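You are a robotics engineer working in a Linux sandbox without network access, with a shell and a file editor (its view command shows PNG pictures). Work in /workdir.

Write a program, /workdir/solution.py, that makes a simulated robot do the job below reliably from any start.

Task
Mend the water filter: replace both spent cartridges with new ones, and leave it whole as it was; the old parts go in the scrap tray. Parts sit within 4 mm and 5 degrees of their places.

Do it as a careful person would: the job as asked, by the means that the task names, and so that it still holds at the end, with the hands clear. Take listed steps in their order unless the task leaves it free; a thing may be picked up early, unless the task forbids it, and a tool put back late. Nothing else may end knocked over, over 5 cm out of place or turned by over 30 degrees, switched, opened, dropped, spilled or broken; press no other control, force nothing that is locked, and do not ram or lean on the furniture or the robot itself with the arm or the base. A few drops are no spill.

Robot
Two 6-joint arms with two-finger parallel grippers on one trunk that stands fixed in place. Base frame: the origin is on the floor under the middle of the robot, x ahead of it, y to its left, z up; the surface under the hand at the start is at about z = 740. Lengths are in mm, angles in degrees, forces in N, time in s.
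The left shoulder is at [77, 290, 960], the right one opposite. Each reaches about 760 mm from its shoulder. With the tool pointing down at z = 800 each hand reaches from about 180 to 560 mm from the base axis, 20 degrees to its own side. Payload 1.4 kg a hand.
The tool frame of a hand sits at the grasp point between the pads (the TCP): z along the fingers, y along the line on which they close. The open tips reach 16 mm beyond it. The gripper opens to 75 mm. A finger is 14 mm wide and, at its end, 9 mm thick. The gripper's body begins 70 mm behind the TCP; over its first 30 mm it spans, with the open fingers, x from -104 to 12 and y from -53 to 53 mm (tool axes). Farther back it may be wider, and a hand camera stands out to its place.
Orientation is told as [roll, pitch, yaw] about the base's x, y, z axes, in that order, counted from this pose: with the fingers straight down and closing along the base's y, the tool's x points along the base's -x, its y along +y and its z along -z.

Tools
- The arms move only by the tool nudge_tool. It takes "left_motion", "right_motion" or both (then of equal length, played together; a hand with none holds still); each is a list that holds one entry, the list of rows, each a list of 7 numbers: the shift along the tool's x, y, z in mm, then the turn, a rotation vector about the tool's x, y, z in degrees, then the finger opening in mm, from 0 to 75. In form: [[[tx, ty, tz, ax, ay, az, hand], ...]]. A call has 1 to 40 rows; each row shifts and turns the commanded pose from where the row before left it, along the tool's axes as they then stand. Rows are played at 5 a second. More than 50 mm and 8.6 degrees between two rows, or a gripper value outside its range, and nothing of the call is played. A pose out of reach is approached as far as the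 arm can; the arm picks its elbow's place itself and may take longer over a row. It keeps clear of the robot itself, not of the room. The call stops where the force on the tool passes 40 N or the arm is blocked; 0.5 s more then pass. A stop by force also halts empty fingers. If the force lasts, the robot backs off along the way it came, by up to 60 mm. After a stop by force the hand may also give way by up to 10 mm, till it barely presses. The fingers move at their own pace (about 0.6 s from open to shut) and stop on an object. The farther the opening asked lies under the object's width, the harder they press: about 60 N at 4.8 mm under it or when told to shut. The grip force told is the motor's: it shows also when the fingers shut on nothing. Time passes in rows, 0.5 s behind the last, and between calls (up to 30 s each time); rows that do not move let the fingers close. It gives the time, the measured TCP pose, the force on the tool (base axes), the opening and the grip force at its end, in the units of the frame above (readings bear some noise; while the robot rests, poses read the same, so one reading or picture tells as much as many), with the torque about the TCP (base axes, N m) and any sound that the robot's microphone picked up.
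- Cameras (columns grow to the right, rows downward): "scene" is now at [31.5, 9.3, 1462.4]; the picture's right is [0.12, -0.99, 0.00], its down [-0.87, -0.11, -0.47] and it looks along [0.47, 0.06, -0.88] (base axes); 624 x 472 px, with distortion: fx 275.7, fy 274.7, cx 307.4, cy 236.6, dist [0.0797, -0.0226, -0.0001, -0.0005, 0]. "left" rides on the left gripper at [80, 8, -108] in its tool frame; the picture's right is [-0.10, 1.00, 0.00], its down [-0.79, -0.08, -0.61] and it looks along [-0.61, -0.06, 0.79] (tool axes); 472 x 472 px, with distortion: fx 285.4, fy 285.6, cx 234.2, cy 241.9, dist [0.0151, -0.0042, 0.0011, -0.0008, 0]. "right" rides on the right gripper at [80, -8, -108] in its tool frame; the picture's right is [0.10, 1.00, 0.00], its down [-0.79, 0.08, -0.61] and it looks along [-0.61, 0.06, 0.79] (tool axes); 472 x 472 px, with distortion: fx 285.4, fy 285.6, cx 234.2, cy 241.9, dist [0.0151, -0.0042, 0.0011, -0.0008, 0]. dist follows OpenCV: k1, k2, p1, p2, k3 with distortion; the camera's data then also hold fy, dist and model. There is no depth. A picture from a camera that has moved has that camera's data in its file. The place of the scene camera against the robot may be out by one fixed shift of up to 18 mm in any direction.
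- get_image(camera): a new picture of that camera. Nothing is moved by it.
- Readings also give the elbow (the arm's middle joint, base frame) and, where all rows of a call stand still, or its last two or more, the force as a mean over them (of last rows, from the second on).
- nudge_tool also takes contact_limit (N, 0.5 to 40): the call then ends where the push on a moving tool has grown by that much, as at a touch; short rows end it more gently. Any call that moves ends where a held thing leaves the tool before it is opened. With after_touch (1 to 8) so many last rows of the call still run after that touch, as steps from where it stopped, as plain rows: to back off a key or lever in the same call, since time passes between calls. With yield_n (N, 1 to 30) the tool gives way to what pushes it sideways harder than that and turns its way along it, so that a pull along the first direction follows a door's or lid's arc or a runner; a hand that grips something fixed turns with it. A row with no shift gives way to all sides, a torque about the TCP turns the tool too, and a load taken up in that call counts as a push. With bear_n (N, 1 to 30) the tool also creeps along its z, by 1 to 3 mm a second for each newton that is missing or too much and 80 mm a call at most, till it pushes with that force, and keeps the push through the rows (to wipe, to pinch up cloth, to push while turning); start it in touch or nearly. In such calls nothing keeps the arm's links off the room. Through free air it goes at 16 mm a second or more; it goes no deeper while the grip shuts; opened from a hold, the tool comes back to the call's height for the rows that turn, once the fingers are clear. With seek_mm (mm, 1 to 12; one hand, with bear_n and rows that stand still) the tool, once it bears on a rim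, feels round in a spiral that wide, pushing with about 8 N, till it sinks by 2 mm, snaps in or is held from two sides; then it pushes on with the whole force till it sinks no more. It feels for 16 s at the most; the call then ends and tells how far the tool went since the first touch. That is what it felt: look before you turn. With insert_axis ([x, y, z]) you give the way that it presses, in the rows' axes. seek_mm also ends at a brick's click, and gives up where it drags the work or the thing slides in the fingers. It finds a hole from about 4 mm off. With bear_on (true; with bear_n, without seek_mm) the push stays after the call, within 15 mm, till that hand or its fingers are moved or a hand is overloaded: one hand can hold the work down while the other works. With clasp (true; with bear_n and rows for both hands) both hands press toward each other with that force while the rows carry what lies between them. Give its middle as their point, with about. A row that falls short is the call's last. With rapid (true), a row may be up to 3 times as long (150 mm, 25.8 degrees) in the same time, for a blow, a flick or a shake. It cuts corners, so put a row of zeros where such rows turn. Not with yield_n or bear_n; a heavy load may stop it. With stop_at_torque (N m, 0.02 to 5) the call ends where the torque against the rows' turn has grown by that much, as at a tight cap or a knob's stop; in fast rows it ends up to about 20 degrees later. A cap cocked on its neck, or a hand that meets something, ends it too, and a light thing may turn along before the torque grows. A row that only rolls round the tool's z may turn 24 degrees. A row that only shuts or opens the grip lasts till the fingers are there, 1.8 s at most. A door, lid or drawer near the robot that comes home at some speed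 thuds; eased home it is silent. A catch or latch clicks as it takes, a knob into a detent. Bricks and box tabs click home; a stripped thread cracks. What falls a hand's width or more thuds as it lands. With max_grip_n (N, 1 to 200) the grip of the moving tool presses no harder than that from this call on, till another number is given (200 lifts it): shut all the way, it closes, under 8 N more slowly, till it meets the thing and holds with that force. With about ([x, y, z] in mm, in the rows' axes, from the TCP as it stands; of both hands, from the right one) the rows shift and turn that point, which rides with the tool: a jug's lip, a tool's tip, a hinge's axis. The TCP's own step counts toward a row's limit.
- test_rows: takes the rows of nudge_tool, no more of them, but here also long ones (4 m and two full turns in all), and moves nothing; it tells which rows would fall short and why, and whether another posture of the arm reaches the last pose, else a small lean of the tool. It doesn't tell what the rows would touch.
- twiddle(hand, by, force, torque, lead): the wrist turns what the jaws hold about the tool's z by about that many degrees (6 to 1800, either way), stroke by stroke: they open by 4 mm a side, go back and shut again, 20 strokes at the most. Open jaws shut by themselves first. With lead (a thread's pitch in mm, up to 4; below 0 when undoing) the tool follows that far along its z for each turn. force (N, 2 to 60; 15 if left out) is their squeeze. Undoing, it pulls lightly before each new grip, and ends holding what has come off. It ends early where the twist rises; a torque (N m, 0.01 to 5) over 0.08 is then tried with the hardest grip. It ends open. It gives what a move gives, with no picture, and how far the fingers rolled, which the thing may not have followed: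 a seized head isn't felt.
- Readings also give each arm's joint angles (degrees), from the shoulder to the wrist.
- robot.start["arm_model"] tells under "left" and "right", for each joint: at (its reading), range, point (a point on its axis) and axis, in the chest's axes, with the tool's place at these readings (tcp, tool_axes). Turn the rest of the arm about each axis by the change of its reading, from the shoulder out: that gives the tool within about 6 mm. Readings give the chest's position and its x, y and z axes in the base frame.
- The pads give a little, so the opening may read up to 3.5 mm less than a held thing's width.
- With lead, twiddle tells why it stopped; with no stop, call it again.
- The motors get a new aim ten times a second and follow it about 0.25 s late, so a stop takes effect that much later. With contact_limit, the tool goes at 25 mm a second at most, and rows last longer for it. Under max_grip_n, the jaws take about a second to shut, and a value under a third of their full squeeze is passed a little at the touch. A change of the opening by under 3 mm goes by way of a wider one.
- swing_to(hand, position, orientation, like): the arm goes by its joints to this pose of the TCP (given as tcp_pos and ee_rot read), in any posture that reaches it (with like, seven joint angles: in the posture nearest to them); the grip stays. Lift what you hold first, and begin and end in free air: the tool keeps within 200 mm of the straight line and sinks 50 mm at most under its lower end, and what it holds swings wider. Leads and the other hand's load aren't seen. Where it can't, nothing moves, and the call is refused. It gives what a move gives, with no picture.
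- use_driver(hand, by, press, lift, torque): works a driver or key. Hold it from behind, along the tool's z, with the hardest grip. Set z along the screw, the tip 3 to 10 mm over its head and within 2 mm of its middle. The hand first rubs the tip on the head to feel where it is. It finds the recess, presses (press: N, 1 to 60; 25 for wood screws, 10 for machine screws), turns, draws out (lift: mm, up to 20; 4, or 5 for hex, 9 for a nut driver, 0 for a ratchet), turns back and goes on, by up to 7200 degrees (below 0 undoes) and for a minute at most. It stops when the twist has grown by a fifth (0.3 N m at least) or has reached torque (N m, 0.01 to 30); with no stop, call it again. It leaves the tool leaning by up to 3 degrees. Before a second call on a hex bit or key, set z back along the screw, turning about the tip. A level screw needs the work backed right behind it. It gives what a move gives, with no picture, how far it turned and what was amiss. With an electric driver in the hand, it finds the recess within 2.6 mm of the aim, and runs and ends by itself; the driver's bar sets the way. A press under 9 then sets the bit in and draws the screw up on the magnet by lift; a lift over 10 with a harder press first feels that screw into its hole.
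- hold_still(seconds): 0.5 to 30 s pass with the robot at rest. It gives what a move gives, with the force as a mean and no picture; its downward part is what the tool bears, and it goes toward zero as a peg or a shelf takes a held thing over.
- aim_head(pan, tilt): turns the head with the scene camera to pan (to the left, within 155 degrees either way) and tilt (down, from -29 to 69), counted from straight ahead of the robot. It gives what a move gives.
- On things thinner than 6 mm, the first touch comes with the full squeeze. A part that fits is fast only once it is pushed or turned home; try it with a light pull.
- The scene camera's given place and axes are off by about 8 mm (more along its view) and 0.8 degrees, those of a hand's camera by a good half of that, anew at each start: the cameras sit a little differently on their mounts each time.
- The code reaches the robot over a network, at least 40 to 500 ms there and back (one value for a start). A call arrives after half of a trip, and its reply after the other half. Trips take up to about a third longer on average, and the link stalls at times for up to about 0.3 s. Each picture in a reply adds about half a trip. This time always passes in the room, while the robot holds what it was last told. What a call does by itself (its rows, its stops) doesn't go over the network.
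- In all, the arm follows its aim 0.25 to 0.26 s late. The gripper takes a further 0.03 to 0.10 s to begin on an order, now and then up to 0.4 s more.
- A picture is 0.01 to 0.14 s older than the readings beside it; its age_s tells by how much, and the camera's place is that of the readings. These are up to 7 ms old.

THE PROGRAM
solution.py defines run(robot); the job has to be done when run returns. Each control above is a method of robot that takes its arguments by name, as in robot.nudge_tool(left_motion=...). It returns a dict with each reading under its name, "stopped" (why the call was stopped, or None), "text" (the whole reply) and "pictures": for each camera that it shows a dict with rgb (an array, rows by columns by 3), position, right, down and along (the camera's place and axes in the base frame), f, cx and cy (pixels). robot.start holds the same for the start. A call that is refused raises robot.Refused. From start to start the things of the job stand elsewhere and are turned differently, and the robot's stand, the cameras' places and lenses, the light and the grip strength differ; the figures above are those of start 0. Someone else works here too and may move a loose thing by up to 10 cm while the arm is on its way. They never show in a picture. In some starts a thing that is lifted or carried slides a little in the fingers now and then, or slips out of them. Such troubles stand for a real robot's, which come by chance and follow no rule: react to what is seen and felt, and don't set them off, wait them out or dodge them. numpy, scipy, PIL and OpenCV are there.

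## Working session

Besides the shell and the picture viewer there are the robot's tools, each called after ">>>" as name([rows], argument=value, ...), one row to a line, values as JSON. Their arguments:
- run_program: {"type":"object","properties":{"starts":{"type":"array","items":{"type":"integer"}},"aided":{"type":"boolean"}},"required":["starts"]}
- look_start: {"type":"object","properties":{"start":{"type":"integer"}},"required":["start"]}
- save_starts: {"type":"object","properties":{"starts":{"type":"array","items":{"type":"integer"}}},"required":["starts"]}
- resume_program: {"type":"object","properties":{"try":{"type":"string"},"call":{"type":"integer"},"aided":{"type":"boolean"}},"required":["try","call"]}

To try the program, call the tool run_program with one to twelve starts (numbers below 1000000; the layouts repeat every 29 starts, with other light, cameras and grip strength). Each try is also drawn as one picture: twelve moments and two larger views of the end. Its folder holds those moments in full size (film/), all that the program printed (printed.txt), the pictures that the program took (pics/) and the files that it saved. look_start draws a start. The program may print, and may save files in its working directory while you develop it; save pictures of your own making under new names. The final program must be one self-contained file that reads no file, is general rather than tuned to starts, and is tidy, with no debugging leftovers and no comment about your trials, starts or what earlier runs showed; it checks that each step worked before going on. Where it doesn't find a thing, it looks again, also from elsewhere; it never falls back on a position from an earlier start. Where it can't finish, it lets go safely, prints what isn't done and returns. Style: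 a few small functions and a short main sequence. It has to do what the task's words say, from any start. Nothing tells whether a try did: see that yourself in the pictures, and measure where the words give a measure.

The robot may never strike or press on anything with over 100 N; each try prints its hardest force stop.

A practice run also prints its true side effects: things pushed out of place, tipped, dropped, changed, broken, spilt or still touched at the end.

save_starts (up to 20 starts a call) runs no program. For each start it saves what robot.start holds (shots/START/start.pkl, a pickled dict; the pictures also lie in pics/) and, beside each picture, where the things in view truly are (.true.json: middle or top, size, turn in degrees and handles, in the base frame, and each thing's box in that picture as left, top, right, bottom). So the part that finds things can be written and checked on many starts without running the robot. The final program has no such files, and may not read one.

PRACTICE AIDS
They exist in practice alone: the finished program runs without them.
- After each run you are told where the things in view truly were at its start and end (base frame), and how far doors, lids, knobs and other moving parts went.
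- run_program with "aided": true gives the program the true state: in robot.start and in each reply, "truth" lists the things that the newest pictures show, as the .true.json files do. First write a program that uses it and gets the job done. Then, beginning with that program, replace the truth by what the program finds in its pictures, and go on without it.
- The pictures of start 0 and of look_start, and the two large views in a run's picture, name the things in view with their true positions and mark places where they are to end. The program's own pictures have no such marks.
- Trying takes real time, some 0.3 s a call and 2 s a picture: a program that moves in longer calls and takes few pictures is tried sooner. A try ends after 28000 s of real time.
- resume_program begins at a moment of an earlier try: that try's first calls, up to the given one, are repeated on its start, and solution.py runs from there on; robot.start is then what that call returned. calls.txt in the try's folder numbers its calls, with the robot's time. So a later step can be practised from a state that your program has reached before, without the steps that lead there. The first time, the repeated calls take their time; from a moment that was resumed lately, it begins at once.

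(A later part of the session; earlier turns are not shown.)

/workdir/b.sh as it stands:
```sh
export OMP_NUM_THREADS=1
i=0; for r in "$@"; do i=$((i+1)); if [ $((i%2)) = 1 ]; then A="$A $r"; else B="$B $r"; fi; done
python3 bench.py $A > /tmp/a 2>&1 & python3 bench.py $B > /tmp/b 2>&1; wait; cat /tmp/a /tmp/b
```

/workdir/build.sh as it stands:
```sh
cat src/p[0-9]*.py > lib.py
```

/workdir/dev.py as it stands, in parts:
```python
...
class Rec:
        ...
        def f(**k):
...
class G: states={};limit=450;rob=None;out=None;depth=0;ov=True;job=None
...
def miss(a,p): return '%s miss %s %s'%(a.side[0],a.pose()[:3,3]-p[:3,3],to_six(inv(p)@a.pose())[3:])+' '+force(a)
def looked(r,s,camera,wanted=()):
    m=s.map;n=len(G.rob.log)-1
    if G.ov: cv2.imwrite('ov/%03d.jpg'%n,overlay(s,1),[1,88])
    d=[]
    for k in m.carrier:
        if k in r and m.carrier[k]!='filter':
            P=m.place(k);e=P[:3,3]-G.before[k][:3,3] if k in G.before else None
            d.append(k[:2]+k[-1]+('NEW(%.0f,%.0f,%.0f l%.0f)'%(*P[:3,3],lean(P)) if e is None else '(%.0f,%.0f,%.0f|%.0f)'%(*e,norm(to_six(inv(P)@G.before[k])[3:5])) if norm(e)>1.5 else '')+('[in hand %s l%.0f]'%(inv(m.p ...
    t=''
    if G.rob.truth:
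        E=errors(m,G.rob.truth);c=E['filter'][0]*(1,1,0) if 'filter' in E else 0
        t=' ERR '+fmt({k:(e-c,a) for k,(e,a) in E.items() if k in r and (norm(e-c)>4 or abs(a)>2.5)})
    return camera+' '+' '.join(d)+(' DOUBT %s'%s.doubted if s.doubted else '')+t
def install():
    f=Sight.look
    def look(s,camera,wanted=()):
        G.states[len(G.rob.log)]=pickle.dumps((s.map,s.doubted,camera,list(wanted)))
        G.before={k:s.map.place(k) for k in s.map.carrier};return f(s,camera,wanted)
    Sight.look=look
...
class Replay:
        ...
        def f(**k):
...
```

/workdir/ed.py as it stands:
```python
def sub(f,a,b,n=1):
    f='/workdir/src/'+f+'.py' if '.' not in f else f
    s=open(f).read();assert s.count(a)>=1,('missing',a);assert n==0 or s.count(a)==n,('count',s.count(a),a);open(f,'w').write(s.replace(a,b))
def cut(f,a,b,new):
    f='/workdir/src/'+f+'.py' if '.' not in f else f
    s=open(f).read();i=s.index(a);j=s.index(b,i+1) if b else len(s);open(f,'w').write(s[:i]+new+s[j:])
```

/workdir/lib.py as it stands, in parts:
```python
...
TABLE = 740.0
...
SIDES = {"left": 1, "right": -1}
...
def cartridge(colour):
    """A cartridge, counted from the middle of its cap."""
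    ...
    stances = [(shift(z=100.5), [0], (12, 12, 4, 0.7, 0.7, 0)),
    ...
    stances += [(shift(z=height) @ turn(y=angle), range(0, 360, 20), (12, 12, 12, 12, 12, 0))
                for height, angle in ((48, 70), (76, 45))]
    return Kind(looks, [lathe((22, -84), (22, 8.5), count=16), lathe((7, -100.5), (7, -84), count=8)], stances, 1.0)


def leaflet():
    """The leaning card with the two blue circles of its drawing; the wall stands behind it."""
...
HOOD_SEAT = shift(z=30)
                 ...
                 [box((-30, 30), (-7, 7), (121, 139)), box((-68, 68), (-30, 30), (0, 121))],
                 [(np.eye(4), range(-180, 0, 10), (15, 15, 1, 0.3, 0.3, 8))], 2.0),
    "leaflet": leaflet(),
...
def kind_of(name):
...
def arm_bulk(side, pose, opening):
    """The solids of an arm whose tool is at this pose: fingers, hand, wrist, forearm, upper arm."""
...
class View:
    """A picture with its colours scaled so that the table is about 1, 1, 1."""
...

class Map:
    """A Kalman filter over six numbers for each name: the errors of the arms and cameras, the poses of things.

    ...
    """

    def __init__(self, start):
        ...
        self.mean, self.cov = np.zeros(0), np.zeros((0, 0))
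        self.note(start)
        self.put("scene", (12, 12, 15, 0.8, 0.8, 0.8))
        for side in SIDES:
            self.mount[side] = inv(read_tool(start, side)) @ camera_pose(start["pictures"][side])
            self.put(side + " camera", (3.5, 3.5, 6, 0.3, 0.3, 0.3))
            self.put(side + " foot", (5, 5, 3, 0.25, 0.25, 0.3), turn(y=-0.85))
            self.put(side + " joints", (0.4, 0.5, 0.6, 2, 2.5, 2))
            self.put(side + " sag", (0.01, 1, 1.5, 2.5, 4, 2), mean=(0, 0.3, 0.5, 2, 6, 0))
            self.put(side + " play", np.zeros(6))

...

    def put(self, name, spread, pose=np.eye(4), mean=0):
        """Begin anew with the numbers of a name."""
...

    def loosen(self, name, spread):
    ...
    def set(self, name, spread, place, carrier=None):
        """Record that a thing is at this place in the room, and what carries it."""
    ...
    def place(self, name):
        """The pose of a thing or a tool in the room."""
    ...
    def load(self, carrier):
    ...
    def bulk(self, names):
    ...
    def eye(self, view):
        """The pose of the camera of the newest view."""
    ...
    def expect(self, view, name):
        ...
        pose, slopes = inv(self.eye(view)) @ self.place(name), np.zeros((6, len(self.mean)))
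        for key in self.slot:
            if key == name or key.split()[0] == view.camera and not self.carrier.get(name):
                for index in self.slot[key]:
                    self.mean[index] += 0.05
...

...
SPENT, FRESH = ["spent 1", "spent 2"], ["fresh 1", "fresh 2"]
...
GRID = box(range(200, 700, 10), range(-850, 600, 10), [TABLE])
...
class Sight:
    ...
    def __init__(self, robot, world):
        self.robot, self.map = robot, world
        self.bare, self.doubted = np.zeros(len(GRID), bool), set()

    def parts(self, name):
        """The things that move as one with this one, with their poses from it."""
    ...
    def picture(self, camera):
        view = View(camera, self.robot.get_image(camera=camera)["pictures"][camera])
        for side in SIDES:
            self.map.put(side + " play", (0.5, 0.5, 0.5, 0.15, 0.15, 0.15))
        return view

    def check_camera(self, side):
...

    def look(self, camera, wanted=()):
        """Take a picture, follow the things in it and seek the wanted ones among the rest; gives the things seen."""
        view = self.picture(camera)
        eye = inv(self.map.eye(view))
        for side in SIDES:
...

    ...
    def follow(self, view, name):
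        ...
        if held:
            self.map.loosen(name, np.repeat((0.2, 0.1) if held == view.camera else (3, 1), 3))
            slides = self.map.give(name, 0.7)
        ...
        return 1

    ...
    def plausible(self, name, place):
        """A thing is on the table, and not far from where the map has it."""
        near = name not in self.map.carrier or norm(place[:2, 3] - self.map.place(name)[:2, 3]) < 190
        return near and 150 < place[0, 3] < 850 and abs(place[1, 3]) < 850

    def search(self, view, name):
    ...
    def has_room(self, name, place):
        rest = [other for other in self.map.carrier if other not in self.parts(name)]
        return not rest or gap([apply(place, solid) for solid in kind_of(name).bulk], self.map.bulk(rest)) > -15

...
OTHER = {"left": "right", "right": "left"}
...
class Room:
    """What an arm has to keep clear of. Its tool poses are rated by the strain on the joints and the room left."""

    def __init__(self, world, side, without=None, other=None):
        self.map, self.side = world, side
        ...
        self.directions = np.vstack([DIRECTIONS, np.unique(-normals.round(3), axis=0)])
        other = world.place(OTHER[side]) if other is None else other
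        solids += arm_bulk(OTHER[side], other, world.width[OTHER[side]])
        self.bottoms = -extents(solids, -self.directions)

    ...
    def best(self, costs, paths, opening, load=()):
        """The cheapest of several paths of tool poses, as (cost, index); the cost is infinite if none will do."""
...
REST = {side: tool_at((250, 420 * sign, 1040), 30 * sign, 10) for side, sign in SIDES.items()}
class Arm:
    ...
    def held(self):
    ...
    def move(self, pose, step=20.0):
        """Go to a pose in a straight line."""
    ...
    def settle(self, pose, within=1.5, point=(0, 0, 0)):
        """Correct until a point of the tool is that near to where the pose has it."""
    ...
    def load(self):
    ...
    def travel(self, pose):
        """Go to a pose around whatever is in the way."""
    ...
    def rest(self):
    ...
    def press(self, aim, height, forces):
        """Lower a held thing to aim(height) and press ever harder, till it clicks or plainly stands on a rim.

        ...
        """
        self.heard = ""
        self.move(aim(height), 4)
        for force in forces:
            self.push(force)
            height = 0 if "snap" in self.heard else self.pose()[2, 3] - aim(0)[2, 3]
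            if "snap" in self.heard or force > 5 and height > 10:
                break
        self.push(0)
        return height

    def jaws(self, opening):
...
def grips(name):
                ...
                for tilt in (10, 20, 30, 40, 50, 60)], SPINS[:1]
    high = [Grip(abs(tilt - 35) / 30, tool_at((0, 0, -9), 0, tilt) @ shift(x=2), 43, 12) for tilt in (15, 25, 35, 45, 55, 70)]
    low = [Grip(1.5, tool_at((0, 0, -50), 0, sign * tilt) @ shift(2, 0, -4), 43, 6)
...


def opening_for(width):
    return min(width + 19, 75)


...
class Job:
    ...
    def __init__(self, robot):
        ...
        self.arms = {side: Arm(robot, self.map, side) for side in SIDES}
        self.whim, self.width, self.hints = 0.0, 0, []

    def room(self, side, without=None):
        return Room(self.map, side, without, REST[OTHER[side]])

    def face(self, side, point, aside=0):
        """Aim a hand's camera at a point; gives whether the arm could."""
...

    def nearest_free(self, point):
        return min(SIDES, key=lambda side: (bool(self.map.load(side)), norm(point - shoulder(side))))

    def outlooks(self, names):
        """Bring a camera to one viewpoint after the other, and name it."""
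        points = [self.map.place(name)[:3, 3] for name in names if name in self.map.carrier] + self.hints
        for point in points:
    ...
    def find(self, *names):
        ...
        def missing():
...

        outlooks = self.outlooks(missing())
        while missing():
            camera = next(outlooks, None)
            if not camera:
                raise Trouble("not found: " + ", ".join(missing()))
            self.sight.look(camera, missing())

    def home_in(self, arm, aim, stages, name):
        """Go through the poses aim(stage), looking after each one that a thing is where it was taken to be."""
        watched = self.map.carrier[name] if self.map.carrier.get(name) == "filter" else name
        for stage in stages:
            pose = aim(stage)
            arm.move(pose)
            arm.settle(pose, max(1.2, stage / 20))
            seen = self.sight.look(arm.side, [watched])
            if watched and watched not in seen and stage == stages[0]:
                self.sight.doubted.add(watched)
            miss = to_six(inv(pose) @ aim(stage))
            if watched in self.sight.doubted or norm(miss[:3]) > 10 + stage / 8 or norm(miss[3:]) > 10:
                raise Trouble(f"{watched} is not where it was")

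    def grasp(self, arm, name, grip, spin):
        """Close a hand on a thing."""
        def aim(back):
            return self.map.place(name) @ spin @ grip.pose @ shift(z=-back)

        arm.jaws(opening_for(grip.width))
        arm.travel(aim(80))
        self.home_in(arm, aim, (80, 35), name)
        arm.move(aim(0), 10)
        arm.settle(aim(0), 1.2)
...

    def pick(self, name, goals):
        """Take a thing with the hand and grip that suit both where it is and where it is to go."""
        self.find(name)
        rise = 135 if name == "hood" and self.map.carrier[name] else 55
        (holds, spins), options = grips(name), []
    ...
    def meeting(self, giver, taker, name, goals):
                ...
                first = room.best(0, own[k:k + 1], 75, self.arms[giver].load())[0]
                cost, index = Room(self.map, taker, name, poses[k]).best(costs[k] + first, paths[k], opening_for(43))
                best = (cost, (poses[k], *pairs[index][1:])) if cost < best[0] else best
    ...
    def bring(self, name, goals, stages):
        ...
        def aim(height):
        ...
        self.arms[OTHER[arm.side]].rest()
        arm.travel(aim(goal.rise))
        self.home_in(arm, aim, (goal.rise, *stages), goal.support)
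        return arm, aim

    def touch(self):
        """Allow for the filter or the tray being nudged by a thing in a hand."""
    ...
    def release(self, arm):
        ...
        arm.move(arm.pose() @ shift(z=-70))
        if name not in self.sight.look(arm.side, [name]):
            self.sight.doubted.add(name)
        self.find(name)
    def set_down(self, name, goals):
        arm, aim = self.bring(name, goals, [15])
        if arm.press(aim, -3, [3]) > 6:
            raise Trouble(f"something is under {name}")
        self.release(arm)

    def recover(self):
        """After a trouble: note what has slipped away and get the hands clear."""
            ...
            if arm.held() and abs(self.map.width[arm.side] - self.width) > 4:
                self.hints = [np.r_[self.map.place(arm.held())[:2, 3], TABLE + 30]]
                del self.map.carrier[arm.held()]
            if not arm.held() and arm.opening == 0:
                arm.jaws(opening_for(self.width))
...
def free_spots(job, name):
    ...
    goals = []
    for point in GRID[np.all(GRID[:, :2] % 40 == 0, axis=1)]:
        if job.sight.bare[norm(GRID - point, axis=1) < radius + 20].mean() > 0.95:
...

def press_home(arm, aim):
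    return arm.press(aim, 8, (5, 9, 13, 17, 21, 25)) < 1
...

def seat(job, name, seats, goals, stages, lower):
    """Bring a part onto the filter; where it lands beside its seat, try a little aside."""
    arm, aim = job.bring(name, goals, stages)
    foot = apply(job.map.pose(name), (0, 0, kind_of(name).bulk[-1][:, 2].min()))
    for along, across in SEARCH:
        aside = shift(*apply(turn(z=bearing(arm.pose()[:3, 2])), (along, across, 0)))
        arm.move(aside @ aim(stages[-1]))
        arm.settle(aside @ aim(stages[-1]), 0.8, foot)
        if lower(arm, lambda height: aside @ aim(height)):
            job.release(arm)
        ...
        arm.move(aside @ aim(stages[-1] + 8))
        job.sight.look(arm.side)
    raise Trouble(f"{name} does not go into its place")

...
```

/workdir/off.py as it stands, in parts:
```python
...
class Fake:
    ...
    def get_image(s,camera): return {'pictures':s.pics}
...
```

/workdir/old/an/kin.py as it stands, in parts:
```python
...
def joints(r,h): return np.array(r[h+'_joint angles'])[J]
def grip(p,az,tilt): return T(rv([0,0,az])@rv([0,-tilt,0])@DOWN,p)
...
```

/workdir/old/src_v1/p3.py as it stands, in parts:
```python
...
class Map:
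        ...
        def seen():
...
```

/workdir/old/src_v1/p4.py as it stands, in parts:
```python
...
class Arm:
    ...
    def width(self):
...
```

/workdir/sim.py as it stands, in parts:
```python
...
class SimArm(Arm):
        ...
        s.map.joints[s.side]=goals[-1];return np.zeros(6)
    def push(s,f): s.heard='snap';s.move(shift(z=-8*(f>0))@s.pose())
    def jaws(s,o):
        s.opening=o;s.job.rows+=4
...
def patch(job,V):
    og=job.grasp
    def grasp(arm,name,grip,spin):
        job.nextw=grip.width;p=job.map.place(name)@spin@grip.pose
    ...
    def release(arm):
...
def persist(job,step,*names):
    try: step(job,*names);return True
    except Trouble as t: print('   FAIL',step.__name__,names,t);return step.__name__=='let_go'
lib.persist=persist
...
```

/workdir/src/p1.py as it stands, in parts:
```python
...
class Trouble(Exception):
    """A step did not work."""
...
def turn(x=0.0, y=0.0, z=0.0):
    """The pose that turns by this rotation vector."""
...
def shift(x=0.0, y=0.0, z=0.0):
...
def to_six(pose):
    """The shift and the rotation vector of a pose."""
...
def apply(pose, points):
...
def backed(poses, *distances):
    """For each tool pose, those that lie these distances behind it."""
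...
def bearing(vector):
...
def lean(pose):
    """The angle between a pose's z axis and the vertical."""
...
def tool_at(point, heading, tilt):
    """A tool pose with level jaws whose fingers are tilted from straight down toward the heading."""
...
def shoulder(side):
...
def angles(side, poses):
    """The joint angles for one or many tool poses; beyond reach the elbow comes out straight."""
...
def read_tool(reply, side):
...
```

```bash
cd /workdir && mkdir -p old/src_018 && cp src/*.py old/src_018/ && cat > e.py <<'E'
from ed import *
# shapes
sub('p2','''                for height, angle in ((48, 70), (76, 45))]
''','''                for height, angle in ((48, 70), (76, 45), (60, 90))]
    stances += [(shift(z=138), [0], (12, 12, 8, 6, 6, 0))]
''')
sub('p2','''                 [(np.eye(4), range(-180, 0, 10), (15, 15, 1, 0.3, 0.3, 8))], 2.0),''','''                 [(np.eye(4), range(-180, 0, 10), (15, 15, 1, 0.3, 0.3, 8)),
                  (shift(z=40), range(-180, 0, 10), (15, 15, 15, 8, 8, 8)),
                  (shift(z=29.3) @ turn(x=90), range(0, 360, 12), (15, 6, 15, 6, 8, 6))], 2.0),''')
# map
sub('p4','''class Map:
''','''PLAY = np.array([1.2, 1.2, 1.2, 0.3, 0.3, 0.3])


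class Map:
''')
sub('p4','''        self.note(start)
        self.put("scene"''','''        self.joints, self.width = {side: np.zeros(6) for side in SIDES}, {}
        self.put("scene"''')
cut('p4','''            self.put(side + " play", np.zeros(6))''','    def put(','''            self.put(side + " play", PLAY)
        self.note(start)

    def note(self, reply):
        """Take the readings of a reply. The play of an arm, the rest of its error, changes as it moves."""
        for side in SIDES:
            q, slot = angles(side, read_tool(reply, side)), self.slot[side + " play"]
            kept = np.exp(-norm(q - self.joints[side]) / 30)
            self.mean[slot] *= kept
            self.cov[slot] *= kept
            self.cov[:, slot] *= kept
            self.loosen(side + " play", PLAY * np.sqrt(1 - kept ** 2))
            self.joints[side], self.width[side] = q, reply[side + "_width"]

''')
sub('p4','''        for key in self.slot:
            if key == name or key.split()[0] == view.camera and not self.carrier.get(name):
''','''        sources = {view.camera} ^ {self.carrier.get(name)}
        for key in self.slot:
            if key == name or key.split()[0] in sources:
''')
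sub('p5','''        view = View(camera, self.robot.get_image(camera=camera)["pictures"][camera])
        for side in SIDES:
            self.map.put(side + " play", (0.5, 0.5, 0.5, 0.15, 0.15, 0.15))
        return view
''','''        for side in SIDES:
            self.map.loosen(side + " play", PLAY / 4)
        return View(camera, self.robot.get_image(camera=camera)["pictures"][camera])
''')
sub('p5','''np.repeat((0.2, 0.1) if held == view.camera else (3, 1), 3))''','''np.repeat((0.2, 0.1), 3))''')
# sight
sub('p5','''        self.bare, self.doubted = np.zeros(len(GRID), bool), set()''','''        self.bare, self.doubted, self.stray = np.zeros(len(GRID), bool), set(), 190''')
sub('p5','''    def look(self, camera, wanted=()):
        """Take a picture, follow the things in it and seek the wanted ones among the rest; gives the things seen."""
        view = self.picture(camera)
''','''    def look(self, camera, wanted=(), stray=190):
        """Take a picture, follow the things in it and seek the wanted ones that far around; gives the things seen."""
        view, self.stray = self.picture(camera), stray
''')
sub('p5','''        """A thing is on the table, and not far from where the map has it."""
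        near = name not in self.map.carrier or norm(place[:2, 3] - self.map.place(name)[:2, 3]) < 190
        return near and 150 < place[0, 3] < 850 and abs(place[1, 3]) < 850
''','''        """A thing is on the table, not far from where the map has it, and cannot be a drawing on the leaflet."""
        near = name not in self.map.carrier or norm(place[:2, 3] - self.map.place(name)[:2, 3]) < self.stray
        real = name not in FRESH or "leaflet" in self.map.carrier
        return near and real and 150 < place[0, 3] < 850 and abs(place[1, 3]) < 850
''')
sub('p5','''if other not in self.parts(name)]
        return not rest''','''if other not in self.parts(name) and "hood" not in (name, other)]
        return not rest''')
# room
sub('p6','without=None, other=None):','without=None, others=None):')
sub('p6','''        other = world.place(OTHER[side]) if other is None else other
        solids += arm_bulk(OTHER[side], other, world.width[OTHER[side]])
''','''        for pose in others or [world.place(OTHER[side])]:
            solids += arm_bulk(OTHER[side], pose, world.width[OTHER[side]])
''')
cut('p7','''        self.heard = ""
        self.move(aim(height), 4)''','    def jaws','''        self.heard = ""
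        self.move(aim(height), 4)
        for force in forces:
            self.push(force)
            if "snap" in self.heard or force > 5 and self.pose()[2, 3] - aim(0)[2, 3] > 11:
                break
        self.push(0)
        return self.pose()[2, 3] - aim(0)[2, 3]

''')
# job
sub('p8','tool_at((0, 0, -9), 0, tilt)','tool_at((0, 0, -14), 0, tilt)')
sub('p8','self.whim, self.width, self.hints = 0.0, 0, []','self.whim, self.width, self.eyes = 0.0, 0, []')
sub('p8','Room(self.map, side, without, REST[OTHER[side]])','Room(self.map, side, without, [REST[OTHER[side]]])')
sub('p8','Room(self.map, taker, name, poses[k])','Room(self.map, taker, name, [poses[k]])')
cut('p8','    def face(','    def nearest_free','''    def face(self, side, point, aside=0, others=None):
        """Aim a hand's camera at a point, with the other arm at these poses or else at rest; gives whether it could."""
        heading = bearing(point - shoulder(side)) + aside
        views = list(itertools.product((0, 12, 25, 40, 55), (170, 220, 280, 340), (-40, -20, 0, 20, 40)))
        poses = [tool_at(point, heading + swing, tilt) @ shift(z=-back) for tilt, back, swing in views]
        costs = np.abs(np.array(views) - (40 if others else 25, 0, 0)) @ (1 / 30, 1 / 100, 1 / 20)
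        index = Room(self.map, side, None, others or [REST[OTHER[side]]]).best(costs, backed(poses, 0, -30), 75)[1]
        if index is not None:
            if not others:
                self.arms[OTHER[side]].rest()
            self.arms[side].travel(poses[index])
        return index is not None

''')
sub('p8',' if name in self.map.carrier] + self.hints',' if name in self.map.carrier]')
cut('p8','''        outlooks = self.outlooks(missing())''','    def grasp(','''        outlooks = self.outlooks(missing())
        for stray in itertools.count(190, 30):
            if not missing():
                return
            camera = next(outlooks, None)
            if not camera:
                raise Trouble("not found: " + ", ".join(missing()))
            self.sight.look(camera, missing(), stray)

    def watch(self, name):
        """Look with the cameras that are on the work; gives whether a thing was seen."""
        return any([name in self.sight.look(camera, [name]) for camera in self.eyes])

    def home_in(self, arm, aim, stages, name):
        """Go through the poses aim(stage), looking after each one that a thing is where it was taken to be."""
        watched = "filter" if self.map.carrier.get(name) == "filter" else name
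        for stage in stages:
            pose = aim(stage)
            arm.move(pose)
            arm.settle(pose, max(1.2, stage / 20))
            if not self.watch(watched) and watched and stage == stages[0]:
                self.sight.doubted.add(watched)
            miss = to_six(inv(pose) @ aim(stage))
            if watched in self.sight.doubted or norm(miss[:3]) > 10 + stage / 8 or norm(miss[3:]) > 10:
                raise Trouble(f"{watched} is not where it was")

''')
sub('p8','''        arm.travel(aim(80))
''','''        arm.travel(aim(80))
        self.eyes = [arm.side]
''')
sub('p8','''rise = 135 if name == "hood" and self.map.carrier[name] else 55''','''rise = 135 if name == "hood" and self.over_filter(name) else 55''')
sub('p8','''    def pick(self, name, goals):''','''    def over_filter(self, name):
        return norm((self.map.place(name) - self.map.place("filter"))[:2, 3]) < 70

    def pick(self, name, goals):''')
sub('p8','''        arm.travel(aim(goal.rise))
''','''        arm.travel(aim(goal.rise))
        self.eyes, point = [arm.side], apply(shift(z=-20) @ aim(0) @ self.map.pose(name), foot_of(name) + (0, 0, 70))
        if goal.support and self.face(OTHER[arm.side], point, 0, [aim(goal.rise), aim(0), aim(0) @ shift(z=-70)]):
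            self.eyes.append(OTHER[arm.side])
''')
sub('p8','''        if name not in self.sight.look(arm.side, [name]):
''','''        if not self.watch(name):
''')
sub('p8','''        if arm.press(aim, -3, [3]) > 6:
            raise Trouble(f"something is under {name}")
''','''        if abs(arm.press(aim, -3, [3])) > 7:
            self.sight.bare[norm((GRID - self.map.place(name)[:3, 3])[:, :2], axis=1) < 40] = False
            raise Trouble(f"{name} does not come to rest where it should")
''')
sub('p8','''    def recover(self):''','''    def lose(self, name):
        """Take it that a thing which has slipped out of a hand is somewhere under it."""
        fall = np.vstack(self.map.bulk([name]))[:, 2].min() - TABLE - HOOD_SEAT[2, 3] * self.over_filter(name)
        self.map.set(name, np.full(6, 6), shift(z=-fall) @ self.map.place(name))
        self.sight.doubted.add(name)

    def recover(self):''')
sub('p8','''                self.hints = [np.r_[self.map.place(arm.held())[:2, 3], TABLE + 30]]
                del self.map.carrier[arm.held()]
''','''                self.lose(arm.held())
''')
sub('p8','''def opening_for(''','''def foot_of(name):
    return np.array([0, 0, kind_of(name).bulk[-1][:, 2].min()])


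def opening_for(''')
sub('p9','''    foot = apply(job.map.pose(name), (0, 0, kind_of(name).bulk[-1][:, 2].min()))
''','')
sub('p9','0.8, foot)','0.8, apply(job.map.pose(name), foot_of(name)))')
sub('p9','if lower(arm, lambda','if lower(job, arm, lambda')
sub('p9','''        job.sight.look(arm.side)
    raise''','''        job.watch("filter")
    raise''')
cut('p9','def press_home','def seat(','''def press_home(job, arm, aim):
    """Press a cartridge in; gives whether it clicked. One that sinks in with no click needs a new grip."""
    if arm.press(aim, 8, (5, 9, 13, 17, 21, 25)) < 7 and "snap" not in arm.heard:
        job.release(arm)
        raise Trouble("the cartridge did not click")
    return "snap" in arm.heard


def lower_home(job, arm, aim):
    """Lower the hood over the plinth; gives whether it went all the way down."""
    return arm.press(aim, -5, [4]) < 5


''')
sub('p9','''    for point in GRID[np.all(GRID[:, :2] % 40 == 0, axis=1)]:''','''    edge = max(job.map.place(other)[1, 3] for other in ("filter", "holder") if other in job.map.carrier)
    for point in GRID[np.all(GRID[:, :2] % 40 == 0, axis=1) & (GRID[:, 1] < edge)]:''')
sub('dev.py','def looked(r,s,camera,wanted=()):','def looked(r,s,camera,wanted=(),stray=0):')
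sub('dev.py','def look(s,camera,wanted=()):','def look(s,camera,wanted=(),stray=190):')
sub('dev.py','return f(s,camera,wanted)','return f(s,camera,wanted,stray)')
sub('sim.py','def look(s,camera,wanted=()):','def look(s,camera,wanted=(),stray=0):\n        if camera!="scene" and len(s.job.eyes)==2 and camera==s.job.eyes[1] and not s.job.notes[-1].startswith("eye") and s.map.load(s.job.eyes[0]): p=s.map.place(camera);s.job.notes.append("eye t%.0f h%.0f"%(180-lean(p),bearing(p[:3,2])))')
sub('sim.py','''try: step(job,*names);return True
    except Trouble as t: print('   FAIL',step.__name__,names,t);return step.__name__=='let_go\'''','''try: step(job,*names)
    except Trouble as t: print('   FAIL',step.__name__,names,t);return str(t)''')
sub('sim.py',"def push(s,f): s.heard='snap';s.move(shift(z=-8*(f>0))@s.pose())","def push(s,f): s.heard='snap';s.move(shift(z=-8*(f>4.5))@s.pose())")
E
python3 e.py && sh build.sh && export OMP_NUM_THREADS=1 && (python3 sim.py 0 7 22 > /tmp/a 2>&1 & python3 sim.py 1 23 5 > /tmp/b 2>&1; wait; cat /tmp/a /tmp/b)
```

```text
0 30s rows 1183 looks 69 ho:rw59 t30 h-14 ->(477,-478) t30 h-30 l0| sp:r t15 h76 eye t40 h-63 ->(335,-251) t35 h90 l50| sp:r t35 h31 eye t40 h-61 ->(388,-278) t15 h-180 l50| fr:l t35 h-75 eye t40 h37 ->(384,-52) t35 h-74 l0| fr:lLOW t5 h141 fr:r t82 h43 eye t40 h-40 ->(400,17) t15 h31 l0| ho:rw59 t30 h-30 eye t40 h-44 ->(390,-17) t30 h-14 l0|
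7 27s rows 1067 looks 65 ho:rw59 t40 h-8 ->(556,-438) t40 h-30 l0| sp:r t15 h82 eye t40 h-56 ->(385,-201) t35 h90 l50| sp:r t35 h37 eye t40 h-49 ->(485,-201) t15 h90 l50| fr:l t35 h-30 eye t40 h40 ->(409,-4) t35 h-68 l0| fr:l t35 h-30 eye t40 h46 ->(419,69) t35 h-53 l0| ho:rw59 t40 h-30 eye t55 h-37 ->(411,32) t40 h-8 l0|
22 26s rows 1065 looks 65 ho:rw59 t60 h2 ->(594,-400) t60 h0 l0| sp:r t70 h-13 eye t55 h-49 ->(488,-178) t20 h-0 l50| sp:r t55 h32 eye t40 h-44 ->(488,-102) t5 h-0 l50| fr:lLOW t17 h6 eye t40 h38 ->(507,50) t65 h-43 l0| fr:l t35 h-15 eye t40 h43 ->(506,122) t35 h-43 l0| ho:rw59 t60 h0 eye t55 h-46 ->(503,84) t60 h2 l0|
1 26s rows 1155 looks 69 ho:rw59 t60 h-13 ->(594,-440) t60 h0 l0| sp:r t25 h77 eye t40 h-53 ->(435,-201) t25 h90 l50| sp:r t35 h32 eye t40 h-46 ->(535,-201) t15 h90 l50| fr:l t35 h0 eye t40 h36 ->(488,10) t35 h-58 l0| fr:lLOW t35 h-42 fr:r t71 h60 eye t55 h-26 ->(504,81) t55 h-13 l0| ho:rw59 t60 h0 eye t55 h-30 ->(491,46) t60 h-13 l0|
23 27s rows 1081 looks 65 ho:rw59 t50 h-1 ->(595,-400) t50 h0 l0| sp:r t25 h89 eye t40 h-50 ->(435,-151) t25 h90 l50| sp:r t35 h44 eye t40 h-43 ->(535,-151) t15 h90 l50| fr:l t35 h-30 eye t40 h43 ->(439,50) t35 h-61 l0| fr:lLOW t21 h-1 eye t40 h48 ->(438,127) t65 h-61 l0| ho:rw59 t50 h0 eye t55 h-29 ->(435,86) t50 h-1 l0|
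5 25s rows 1094 looks 65 ho:rw59 t30 h-1 ->(397,-598) t30 h-30 l0| sp:r t35 h-61 eye t40 h-62 ->(388,-302) t15 h180 l50| sp:r t35 h44 eye t55 h-65 ->(388,-378) t15 h180 l50| fr:l t35 h-15 eye t40 h28 ->(336,-155) t35 h-61 l0| fr:l t35 h-30 eye t40 h38 ->(337,-81) t35 h-61 l0| ho:rw59 t30 h-30 eye t40 h-57 ->(333,-119) t30 h-1 l0|
```

```bash
cd /workdir && sed -i 's/def look(s,camera,wanted=(),stray=190):/def look(s,camera,wanted=(),stray=190):/' dev.py && sh b.sh 018_start0 018_start5 2>&1 | cut -c1-1200
```

```text
018_start0 28h(-0,-1,-0|-0) 31h(-2,0,0|-0) 40h(-2,0,-1|-0) 66s(-0,-1,0|0) 70s(0,-3,-0|-1) 77s(1,-3,-1|-1) 106s(1,-1,-0|1) 109s(0,-3,-0|-0) 112s(1,-4,-0|-0) 132f(2,-1,1|-1) 135f(-1,0,-1|1) 137f(-1,0,-2|-0) 139f(-1,0,-1|-1) 165f(1,1,6|4) 167f(-2,1,-1|-0) 184f(-2,0,-0|1) 188f(-0,-0,-2|-0) 190f(-1,-0,-2|0) 192f(0,0,-2|0) 223h(-3,-4,2|0) 226h(1,-1,-3|-1) 228h(1,1,-4|-0) 230h(2,0,-4|-1) 235h(1,0,-2|-0) | doubts 26 of 50
  58s
018_start5 27h(0,-2,-2|1) 31h(6,-1,-2|1) 37h(5,-1,-2|1) 56s(-0,-1,-2|-0) 60s(2,-2,0|-0) 65s(2,-2,0|-0) 89s(-0,-1,-1|-0) 92s(2,-2,-0|-0) 97s(1,-3,1|-1) 122f(-3,0,-1|0) 127f(1,1,1|0) 132f(1,2,0|-0) 135f(2,3,0|-1) 169f(-2,0,-0|-0) 174f(1,0,-1|0) 180f(1,0,-1|-0) 182f(0,1,-1|-1) 218h(5,-5,1|1) 221h(0,1,-4|1) 223h(0,0,-5|1) 225h(0,-0,-4|0) 230h(1,-1,-3|1) | doubts 3 of 46
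  68s
```

```bash
cd /workdir && grep -n "DOUBT" /tmp/bench_018_start0.txt | head -3 | cut -c1-220; grep -c DOUBT runs/018_start0/trace.txt;  grep "DOUBT" runs/018_start0/trace.txt | head -3 | cut -c1-220; for r in runs/018_*; do echo $r $(grep -o "DOUBT {[^}]*}" $r/trace.txt | sort | uniq -c | tr -s ' ' | tr '\n' ' '); done
```

```text
27:123    0  =look left fir(0,3,-0|0) let hor fr1(-1,-1,0|0) DOUBT {'spent 1'} ERR leaflet(4,-6,1|-1)
28:126    0  =look left try fir let hor fr1 DOUBT {'spent 1'} ERR tray(0,-8,-0|-0) leaflet(4,-7,1|-1)
29:132    0  =look left let hor fr1[in hand [ -1.9  -0.1 -10. ] l0] DOUBT {'spent 1'} ERR leaflet(4,-7,1|-1)
0
runs/018_start0
runs/018_start1 3 DOUBT {'filter'} 2 DOUBT {'fresh 1', 'filter'} 1 DOUBT {'fresh 1', 'fresh 2'} 2 DOUBT {'fresh 1', 'spent 2', 'fresh 2'} 9 DOUBT {'fresh 1'} 1 DOUBT {'fresh 2', 'spent 2', 'fresh 1'} 19 DOUBT {'spent 2', 'fresh 1'}
runs/018_start18 1 DOUBT {'filter'}
runs/018_start2
runs/018_start22 4 DOUBT {'filter'}
runs/018_start23 31 DOUBT {'fresh 1'} 1 DOUBT {'spent 1'}
runs/018_start5
runs/018_start7 4 DOUBT {'filter'} 1 DOUBT {'hood'}
```

>>> run_program(starts=[22,1,7,18,23,3,4,6,8,10], aided=true)

```text
start 22: the program ran to its end; ended at 578 s after 279 calls; force stops 0; side effects: none; picture: runs/019_start22/film.png
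truly, at the start (base frame, mm): water filter middle [505.0, 62.0, 828.0], turned -88.0 degrees; filter hood middle [509.0, 84.0, 839.0], turned -88.0 degrees; fresh cartridge middle [605.0, 329.0, 782.0], turned 56.0 degrees; fresh cartridge middle [437.0, 240.0, 794.0], turned 48.0 degrees; spent cartridge middle [507.0, 121.0, 825.0], turned -88.0 degrees; spent cartridge middle [510.0, 47.0, 825.0], turned -88.0 degrees; filter scrap top [485.0, -140.0, 744.0], turned -90.0 degrees; scrap tray middle [485.0, -140.0, 755.0], turned -90.0 degrees; cartridge holder middle [520.0, 300.0, 751.0], turned -90.0 degrees
truly, at the end (base frame, mm): water filter middle [502.0, 61.0, 828.0], turned -86.0 degrees; filter hood middle [505.0, 83.0, 839.0], turned -85.0 degrees; fresh cartridge middle [500.0, 118.0, 825.0], turned -10.0 degrees; fresh cartridge middle [507.0, 45.0, 825.0], turned -8.0 degrees; spent cartridge middle [473.0, -101.0, 766.0], turned -92.0 degrees; spent cartridge middle [471.0, -166.0, 766.0], turned -89.0 degrees; filter scrap top [485.0, -140.0, 744.0], turned -90.0 degrees; cartridge holder middle [520.0, 300.0, 751.0], turned -90.0 degrees
70 tray is not where it was; 114 tray is not where it was;
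calls 280 t 577.5 cpu 128

start 1: the program ran to its end; ended at 163 s after 45 calls; force stops 0; side effects: none; picture: runs/019_start1/film.png
truly, at the start (base frame, mm): water filter middle [487.0, 25.0, 828.0], turned -103.0 degrees; filter hood middle [497.0, 45.0, 839.0], turned -103.0 degrees; fresh cartridge middle [422.0, 289.0, 794.0], turned 37.0 degrees; fresh cartridge middle [565.0, 150.0, 762.0], turned 48.0 degrees; spent cartridge middle [505.0, 81.0, 825.0], turned -103.0 degrees; spent cartridge middle [489.0, 9.0, 825.0], turned -103.0 degrees; filter scrap top [485.0, -190.0, 744.0], turned -90.0 degrees; cartridge holder middle [525.0, 250.0, 751.0], turned -114.0 degrees; scrap tray middle [485.0, -190.0, 755.0], turned -90.0 degrees
truly, at the end (base frame, mm): water filter middle [487.0, 25.0, 828.0], turned -103.0 degrees; filter hood middle [497.0, 45.0, 839.0], turned -103.0 degrees; fresh cartridge middle [422.0, 289.0, 794.0], turned 37.0 degrees; fresh cartridge middle [565.0, 150.0, 762.0], turned 48.0 degrees; spent cartridge middle [505.0, 81.0, 825.0], turned -103.0 degrees; spent cartridge middle [489.0, 9.0, 825.0], turned -103.0 degrees; filter scrap top [485.0, -190.0, 744.0], turned -90.0 degrees; scrap tray middle [485.0, -190.0, 755.0], turned -90.0 degrees; cartridge holder middle [525.0, 250.0, 751.0], turned -114.0 degrees
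Gave up: filter is not where it was. Not done: take_off_hood, scrap spent 1, scrap spent 2, install fresh 1, install fresh 2, put_on_hood, check_tray
24 filter is not where it was; 28 filter is not where it was; 32 filter is not where it was; 36 filter is not where it was; 40 filter is not where it was; 44 filter is not where it was;
calls 46 t 163.0 cpu 82

start 7: the program ran to its end; ended at 572 s after 252 calls; force stops 0; side effects: none; picture: runs/019_start7/film.png
truly, at the start (base frame, mm): water filter middle [408.0, 10.0, 828.0], turned -98.0 degrees; filter hood middle [415.0, 31.0, 839.0], turned -98.0 degrees; fresh cartridge middle [384.0, 236.0, 794.0], turned 73.0 degrees; fresh cartridge middle [518.0, 58.0, 794.0], turned 3.0 degrees; spent cartridge middle [421.0, 67.0, 825.0], turned -98.0 degrees; spent cartridge middle [410.0, -6.0, 825.0], turned -98.0 degrees; filter scrap top [435.0, -190.0, 744.0], turned -90.0 degrees; scrap tray middle [435.0, -190.0, 755.0], turned -90.0 degrees; cartridge holder middle [470.0, 250.0, 751.0], turned -90.0 degrees; filter leaflet middle [663.0, 32.0, 873.0], turned -90.0 degrees
truly, at the end (base frame, mm): water filter middle [408.0, 10.0, 828.0], turned -98.0 degrees; filter hood middle [478.0, -562.0, 809.0], turned -121.0 degrees; fresh cartridge middle [410.0, -6.0, 825.0], turned -9.0 degrees; fresh cartridge middle [421.0, 67.0, 825.0], turned -19.0 degrees; spent cartridge middle [446.0, -189.0, 766.0], turned -180.0 degrees; spent cartridge middle [381.0, -177.0, 766.0], turned 180.0 degrees; filter scrap top [435.0, -190.0, 744.0], turned -90.0 degrees; cartridge holder middle [470.0, 250.0, 751.0], turned -90.0 degrees; scrap tray middle [435.0, -190.0, 755.0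], turned -90.0 degrees
Gave up: the left arm was stopped. Not done: put_on_hood, check_tray
209 the left arm was stopped; 214 the left arm was stopped; 219 the left arm was stopped; 224 the left arm was stopped; 229 the left arm was stopped; 234 the left arm was stopped;
calls 253 t 572.3 cpu 115

start 18: the program ran to its end; ended at 698 s after 300 calls; force stops 0; side effects: none; picture: runs/019_start18/film.png
truly, at the start (base frame, mm): water filter middle [380.0, -48.0, 828.0], turned -91.0 degrees; filter hood middle [385.0, -27.0, 839.0], turned -91.0 degrees; fresh cartridge middle [399.0, 174.0, 762.0], turned -123.0 degrees; fresh cartridge middle [280.0, -12.0, 794.0], turned 9.0 degrees; spent cartridge middle [386.0, 10.0, 825.0], turned -91.0 degrees; spent cartridge middle [385.0, -64.0, 825.0], turned -91.0 degrees; filter scrap top [335.0, -240.0, 744.0], turned -90.0 degrees; cartridge holder middle [308.0, 179.0, 751.0], turned -98.0 degrees; scrap tray middle [335.0, -240.0, 755.0], turned -90.0 degrees; filter leaflet middle [567.0, -64.0, 873.0], turned -90.0 degrees
truly, at the end (base frame, mm): water filter middle [380.0, -48.0, 828.0], turned -91.0 degrees; filter hood middle [385.0, -26.0, 839.0], turned -92.0 degrees; fresh cartridge middle [384.0, -63.0, 825.0], turned -55.0 degrees; fresh cartridge middle [386.0, 10.0, 825.0], turned 38.0 degrees; spent cartridge middle [284.0, -226.0, 766.0], turned 179.0 degrees; spent cartridge middle [377.0, -227.0, 766.0], turned 179.0 degrees; filter scrap top [335.0, -239.0, 744.0], turned -91.0 degrees; scrap tray middle [335.0, -239.0, 755.0], turned -91.0 degrees; cartridge holder middle [308.0, 179.0, 751.0], turned -98.0 degrees; door lever middle [692.0, 512.0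, 1021.0], turned to -0.0 degrees (shut 0.0, open 40.0)
truly, parts that move: door lever turns from 0 (shut) to 40 (open) degrees: -0 at the start, -0 to -0 on the way, -0 at the end
67 tray is not where it was;
calls 301 t 697.6 cpu 141

start 23: the program ran to its end; ended at 742 s after 341 calls; force stops 0; side effects: none; picture: runs/019_start23/film.png
truly, at the start (base frame, mm): water filter middle [435.0, 64.0, 828.0], turned -91.0 degrees; filter hood middle [440.0, 86.0, 839.0], turned -91.0 degrees; fresh cartridge middle [551.0, 65.0, 794.0], turned -19.0 degrees; fresh cartridge middle [603.0, 234.0, 783.0], turned -70.0 degrees; spent cartridge middle [441.0, 123.0, 825.0], turned -91.0 degrees; spent cartridge middle [440.0, 49.0, 825.0], turned -91.0 degrees; filter scrap top [485.0, -140.0, 744.0], turned -90.0 degrees; scrap tray middle [485.0, -140.0, 755.0], turned -90.0 degrees; cartridge holder middle [520.0, 300.0, 751.0], turned -90.0 degrees
truly, at the end (base frame, mm): water filter middle [435.0, 64.0, 828.0], turned -91.0 degrees; filter hood middle [540.0, -474.0, 809.0], turned -120.0 degrees; fresh cartridge middle [440.0, 48.0, 825.0], turned -49.0 degrees; fresh cartridge middle [442.0, 122.0, 825.0], turned -97.0 degrees; spent cartridge middle [537.0, -126.0, 766.0], turned 180.0 degrees; spent cartridge middle [437.0, -128.0, 766.0], turned 1.0 degrees; filter scrap top [485.0, -139.0, 744.0], turned -89.0 degrees; cartridge holder middle [520.0, 300.0, 751.0], turned -90.0 degrees
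Gave up: the left arm was stopped. Not done: put_on_hood, check_tray
239 the cartridge did not click; 301 the left arm was stopped; 306 the left arm was stopped; 311 the left arm was stopped; 316 the left arm was stopped; 321 the left arm was stopped; 326 the left arm was stopped;
calls 342 t 741.6 cpu 194

start 3: the program ran to its end; ended at 577 s after 291 calls; force stops 0; side effects: none; picture: runs/019_start3/film.png
truly, at the start (base frame, mm): water filter middle [437.0, -65.0, 828.0], turned -84.0 degrees; filter hood middle [439.0, -43.0, 839.0], turned -84.0 degrees; fresh cartridge middle [447.0, 122.0, 794.0], turned 78.0 degrees; fresh cartridge middle [653.0, 171.0, 762.0], turned -98.0 degrees; spent cartridge middle [435.0, -7.0, 825.0], turned -84.0 degrees; spent cartridge middle [443.0, -80.0, 825.0], turned -84.0 degrees; filter scrap top [485.0, -290.0, 744.0], turned -90.0 degrees; scrap tray middle [485.0, -290.0, 755.0], turned -90.0 degrees
truly, at the end (base frame, mm): water filter middle [436.0, -66.0, 828.0], turned -83.0 degrees; filter hood middle [437.0, -43.0, 839.0], turned -83.0 degrees; fresh cartridge middle [442.0, -81.0, 825.0], turned 54.0 degrees; fresh cartridge middle [433.0, -7.0, 825.0], turned 112.0 degrees; spent cartridge middle [534.0, -300.0, 766.0], turned 178.0 degrees; spent cartridge middle [433.0, -277.0, 766.0], turned 179.0 degrees; filter scrap top [485.0, -289.0, 744.0], turned -90.0 degrees; scrap tray middle [485.0, -289.0, 755.0], turned -90.0 degrees
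truly, parts that move: door lever turns from 0 (shut) to 40 (open) degrees: -0 at the start, -0 to -0 on the way, -0 at the end

calls 292 t 577.2 cpu 124

start 4: the program ran to its end; ended at 553 s after 297 calls; force stops 0; side effects: none; picture: runs/019_start4/film.png
truly, at the start (base frame, mm): water filter middle [515.0, 37.0, 828.0], turned -92.0 degrees; filter hood middle [521.0, 58.0, 839.0], turned -92.0 degrees; fresh cartridge middle [412.0, 267.0, 794.0], turned -81.0 degrees; fresh cartridge middle [399.0, 192.0, 794.0], turned -66.0 degrees; spent cartridge middle [522.0, 95.0, 825.0], turned -92.0 degrees; spent cartridge middle [520.0, 21.0, 825.0], turned -92.0 degrees; filter scrap top [485.0, -190.0, 744.0], turned -90.0 degrees; cartridge holder middle [520.0, 250.0, 751.0], turned -90.0 degrees; scrap tray middle [485.0, -190.0, 755.0], turned -90.0 degrees; filter leaflet middle [710.0, 47.0, 873.0], turned -90.0 degrees
truly, at the end (base frame, mm): water filter middle [512.0, 36.0, 828.0], turned -90.0 degrees; filter hood middle [516.0, 56.0, 839.0], turned -90.0 degrees; fresh cartridge middle [517.0, 94.0, 825.0], turned -126.0 degrees; fresh cartridge middle [517.0, 20.0, 825.0], turned -126.0 degrees; spent cartridge middle [481.0, -155.0, 766.0], turned -91.0 degrees; spent cartridge middle [464.0, -213.0, 766.0], turned -90.0 degrees; filter scrap top [485.0, -190.0, 744.0], turned -90.0 degrees; cartridge holder middle [520.0, 250.0, 751.0], turned -90.0 degrees; scrap tray middle [485.0, -190.0, 755.0], turned -90.0 degrees

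calls 298 t 553.4 cpu 111

start 6: the program ran to its end; ended at 621 s after 279 calls; force stops 0; side effects: none; picture: runs/019_start6/film.png
truly, at the start (base frame, mm): water filter middle [468.0, -42.0, 828.0], turned -83.0 degrees; filter hood middle [470.0, -20.0, 839.0], turned -83.0 degrees; fresh cartridge middle [360.0, -31.0, 794.0], turned 28.0 degrees; fresh cartridge middle [389.0, 183.0, 794.0], turned -72.0 degrees; spent cartridge middle [466.0, 16.0, 825.0], turned -83.0 degrees; spent cartridge middle [474.0, -57.0, 825.0], turned -83.0 degrees; filter scrap top [435.0, -240.0, 744.0], turned -90.0 degrees; scrap tray middle [435.0, -240.0, 755.0], turned -90.0 degrees; cartridge holder middle [470.0, 200.0, 751.0], turned -90.0 degrees; filter leaflet middle [669.0, -89.0, 873.0], turned -89.0 degrees
truly, at the end (base frame, mm): water filter middle [468.0, -42.0, 828.0], turned -83.0 degrees; filter hood middle [469.0, -20.0, 839.0], turned -84.0 degrees; fresh cartridge middle [466.0, 16.0, 825.0], turned 35.0 degrees; fresh cartridge middle [474.0, -57.0, 825.0], turned -110.0 degrees; spent cartridge middle [484.0, -246.0, 766.0], turned 178.0 degrees; spent cartridge middle [382.0, -226.0, 766.0], turned 179.0 degrees; filter scrap top [435.0, -239.0, 744.0], turned -91.0 degrees; scrap tray middle [435.0, -239.0, 755.0], turned -91.0 degrees; cartridge holder middle [470.0, 200.0, 751.0], turned -90.0 degrees

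calls 280 t 620.3 cpu 114

start 8: the program ran to its end; ended at 653 s after 282 calls; force stops 0; side effects: none; picture: runs/019_start8/film.png
truly, at the start (base frame, mm): water filter middle [443.0, 86.0, 828.0], turned -97.0 degrees; filter hood middle [450.0, 106.0, 839.0], turned -97.0 degrees; fresh cartridge middle [431.0, 300.0, 794.0], turned -91.0 degrees; fresh cartridge middle [543.0, -17.0, 794.0], turned 180.0 degrees; spent cartridge middle [454.0, 143.0, 825.0], turned -97.0 degrees; spent cartridge middle [445.0, 70.0, 825.0], turned -97.0 degrees; filter scrap top [485.0, -140.0, 744.0], turned -90.0 degrees; scrap tray middle [485.0, -140.0, 755.0], turned -90.0 degrees; cartridge holder middle [520.0, 300.0, 751.0], turned -90.0 degrees; filter leaflet middle [697.0, 47.0, 873.0], turned -88.0 degrees
truly, at the end (base frame, mm): water filter middle [443.0, 86.0, 828.0], turned -97.0 degrees; filter hood middle [557.0, -489.0, 809.0], turned -120.0 degrees; fresh cartridge middle [445.0, 69.0, 825.0], turned -158.0 degrees; fresh cartridge middle [455.0, 144.0, 825.0], turned -127.0 degrees; spent cartridge middle [539.0, -149.0, 766.0], turned -180.0 degrees; spent cartridge middle [446.0, -127.0, 766.0], turned 2.0 degrees; filter scrap top [485.0, -140.0, 744.0], turned -90.0 degrees; cartridge holder middle [520.0, 300.0, 751.0], turned -90.0 degrees
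Gave up: the left arm was stopped. Not done: put_on_hood, check_tray
239 the left arm was stopped; 244 the left arm was stopped; 249 the left arm was stopped; 254 the left arm was stopped; 259 the left arm was stopped; 264 the left arm was stopped;
calls 283 t 652.7 cpu 173

start 10: the program ran to its end; ended at 613 s after 282 calls; force stops 0; side effects: none; picture: runs/019_start10/film.png
truly, at the start (base frame, mm): water filter middle [392.0, -17.0, 828.0], turned -67.0 degrees; filter hood middle [388.0, 4.0, 839.0], turned -67.0 degrees; fresh cartridge middle [319.0, 254.0, 794.0], turned 171.0 degrees; fresh cartridge middle [302.0, 154.0, 794.0], turned 13.0 degrees; spent cartridge middle [373.0, 38.0, 825.0], turned -67.0 degrees; spent cartridge middle [402.0, -30.0, 825.0], turned -67.0 degrees; filter scrap top [385.0, -240.0, 744.0], turned -90.0 degrees; cartridge holder middle [420.0, 200.0, 751.0], turned -90.0 degrees; scrap tray middle [385.0, -240.0, 755.0], turned -90.0 degrees; filter leaflet middle [601.0, -17.0, 873.0], turned -90.0 degrees
truly, at the end (base frame, mm): water filter middle [391.0, -18.0, 828.0], turned -66.0 degrees; filter hood middle [386.0, 3.0, 839.0], turned -66.0 degrees; fresh cartridge middle [402.0, -31.0, 825.0], turned -165.0 degrees; fresh cartridge middle [372.0, 37.0, 825.0], turned -37.0 degrees; spent cartridge middle [387.0, -204.0, 766.0], turned -92.0 degrees; spent cartridge middle [366.0, -282.0, 766.0], turned -92.0 degrees; filter scrap top [385.0, -240.0, 744.0], turned -90.0 degrees; scrap tray middle [385.0, -240.0, 755.0], turned -90.0 degrees; cartridge holder middle [420.0, 200.0, 751.0], turned -90.0 degrees

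calls 283 t 612.6 cpu 117
```

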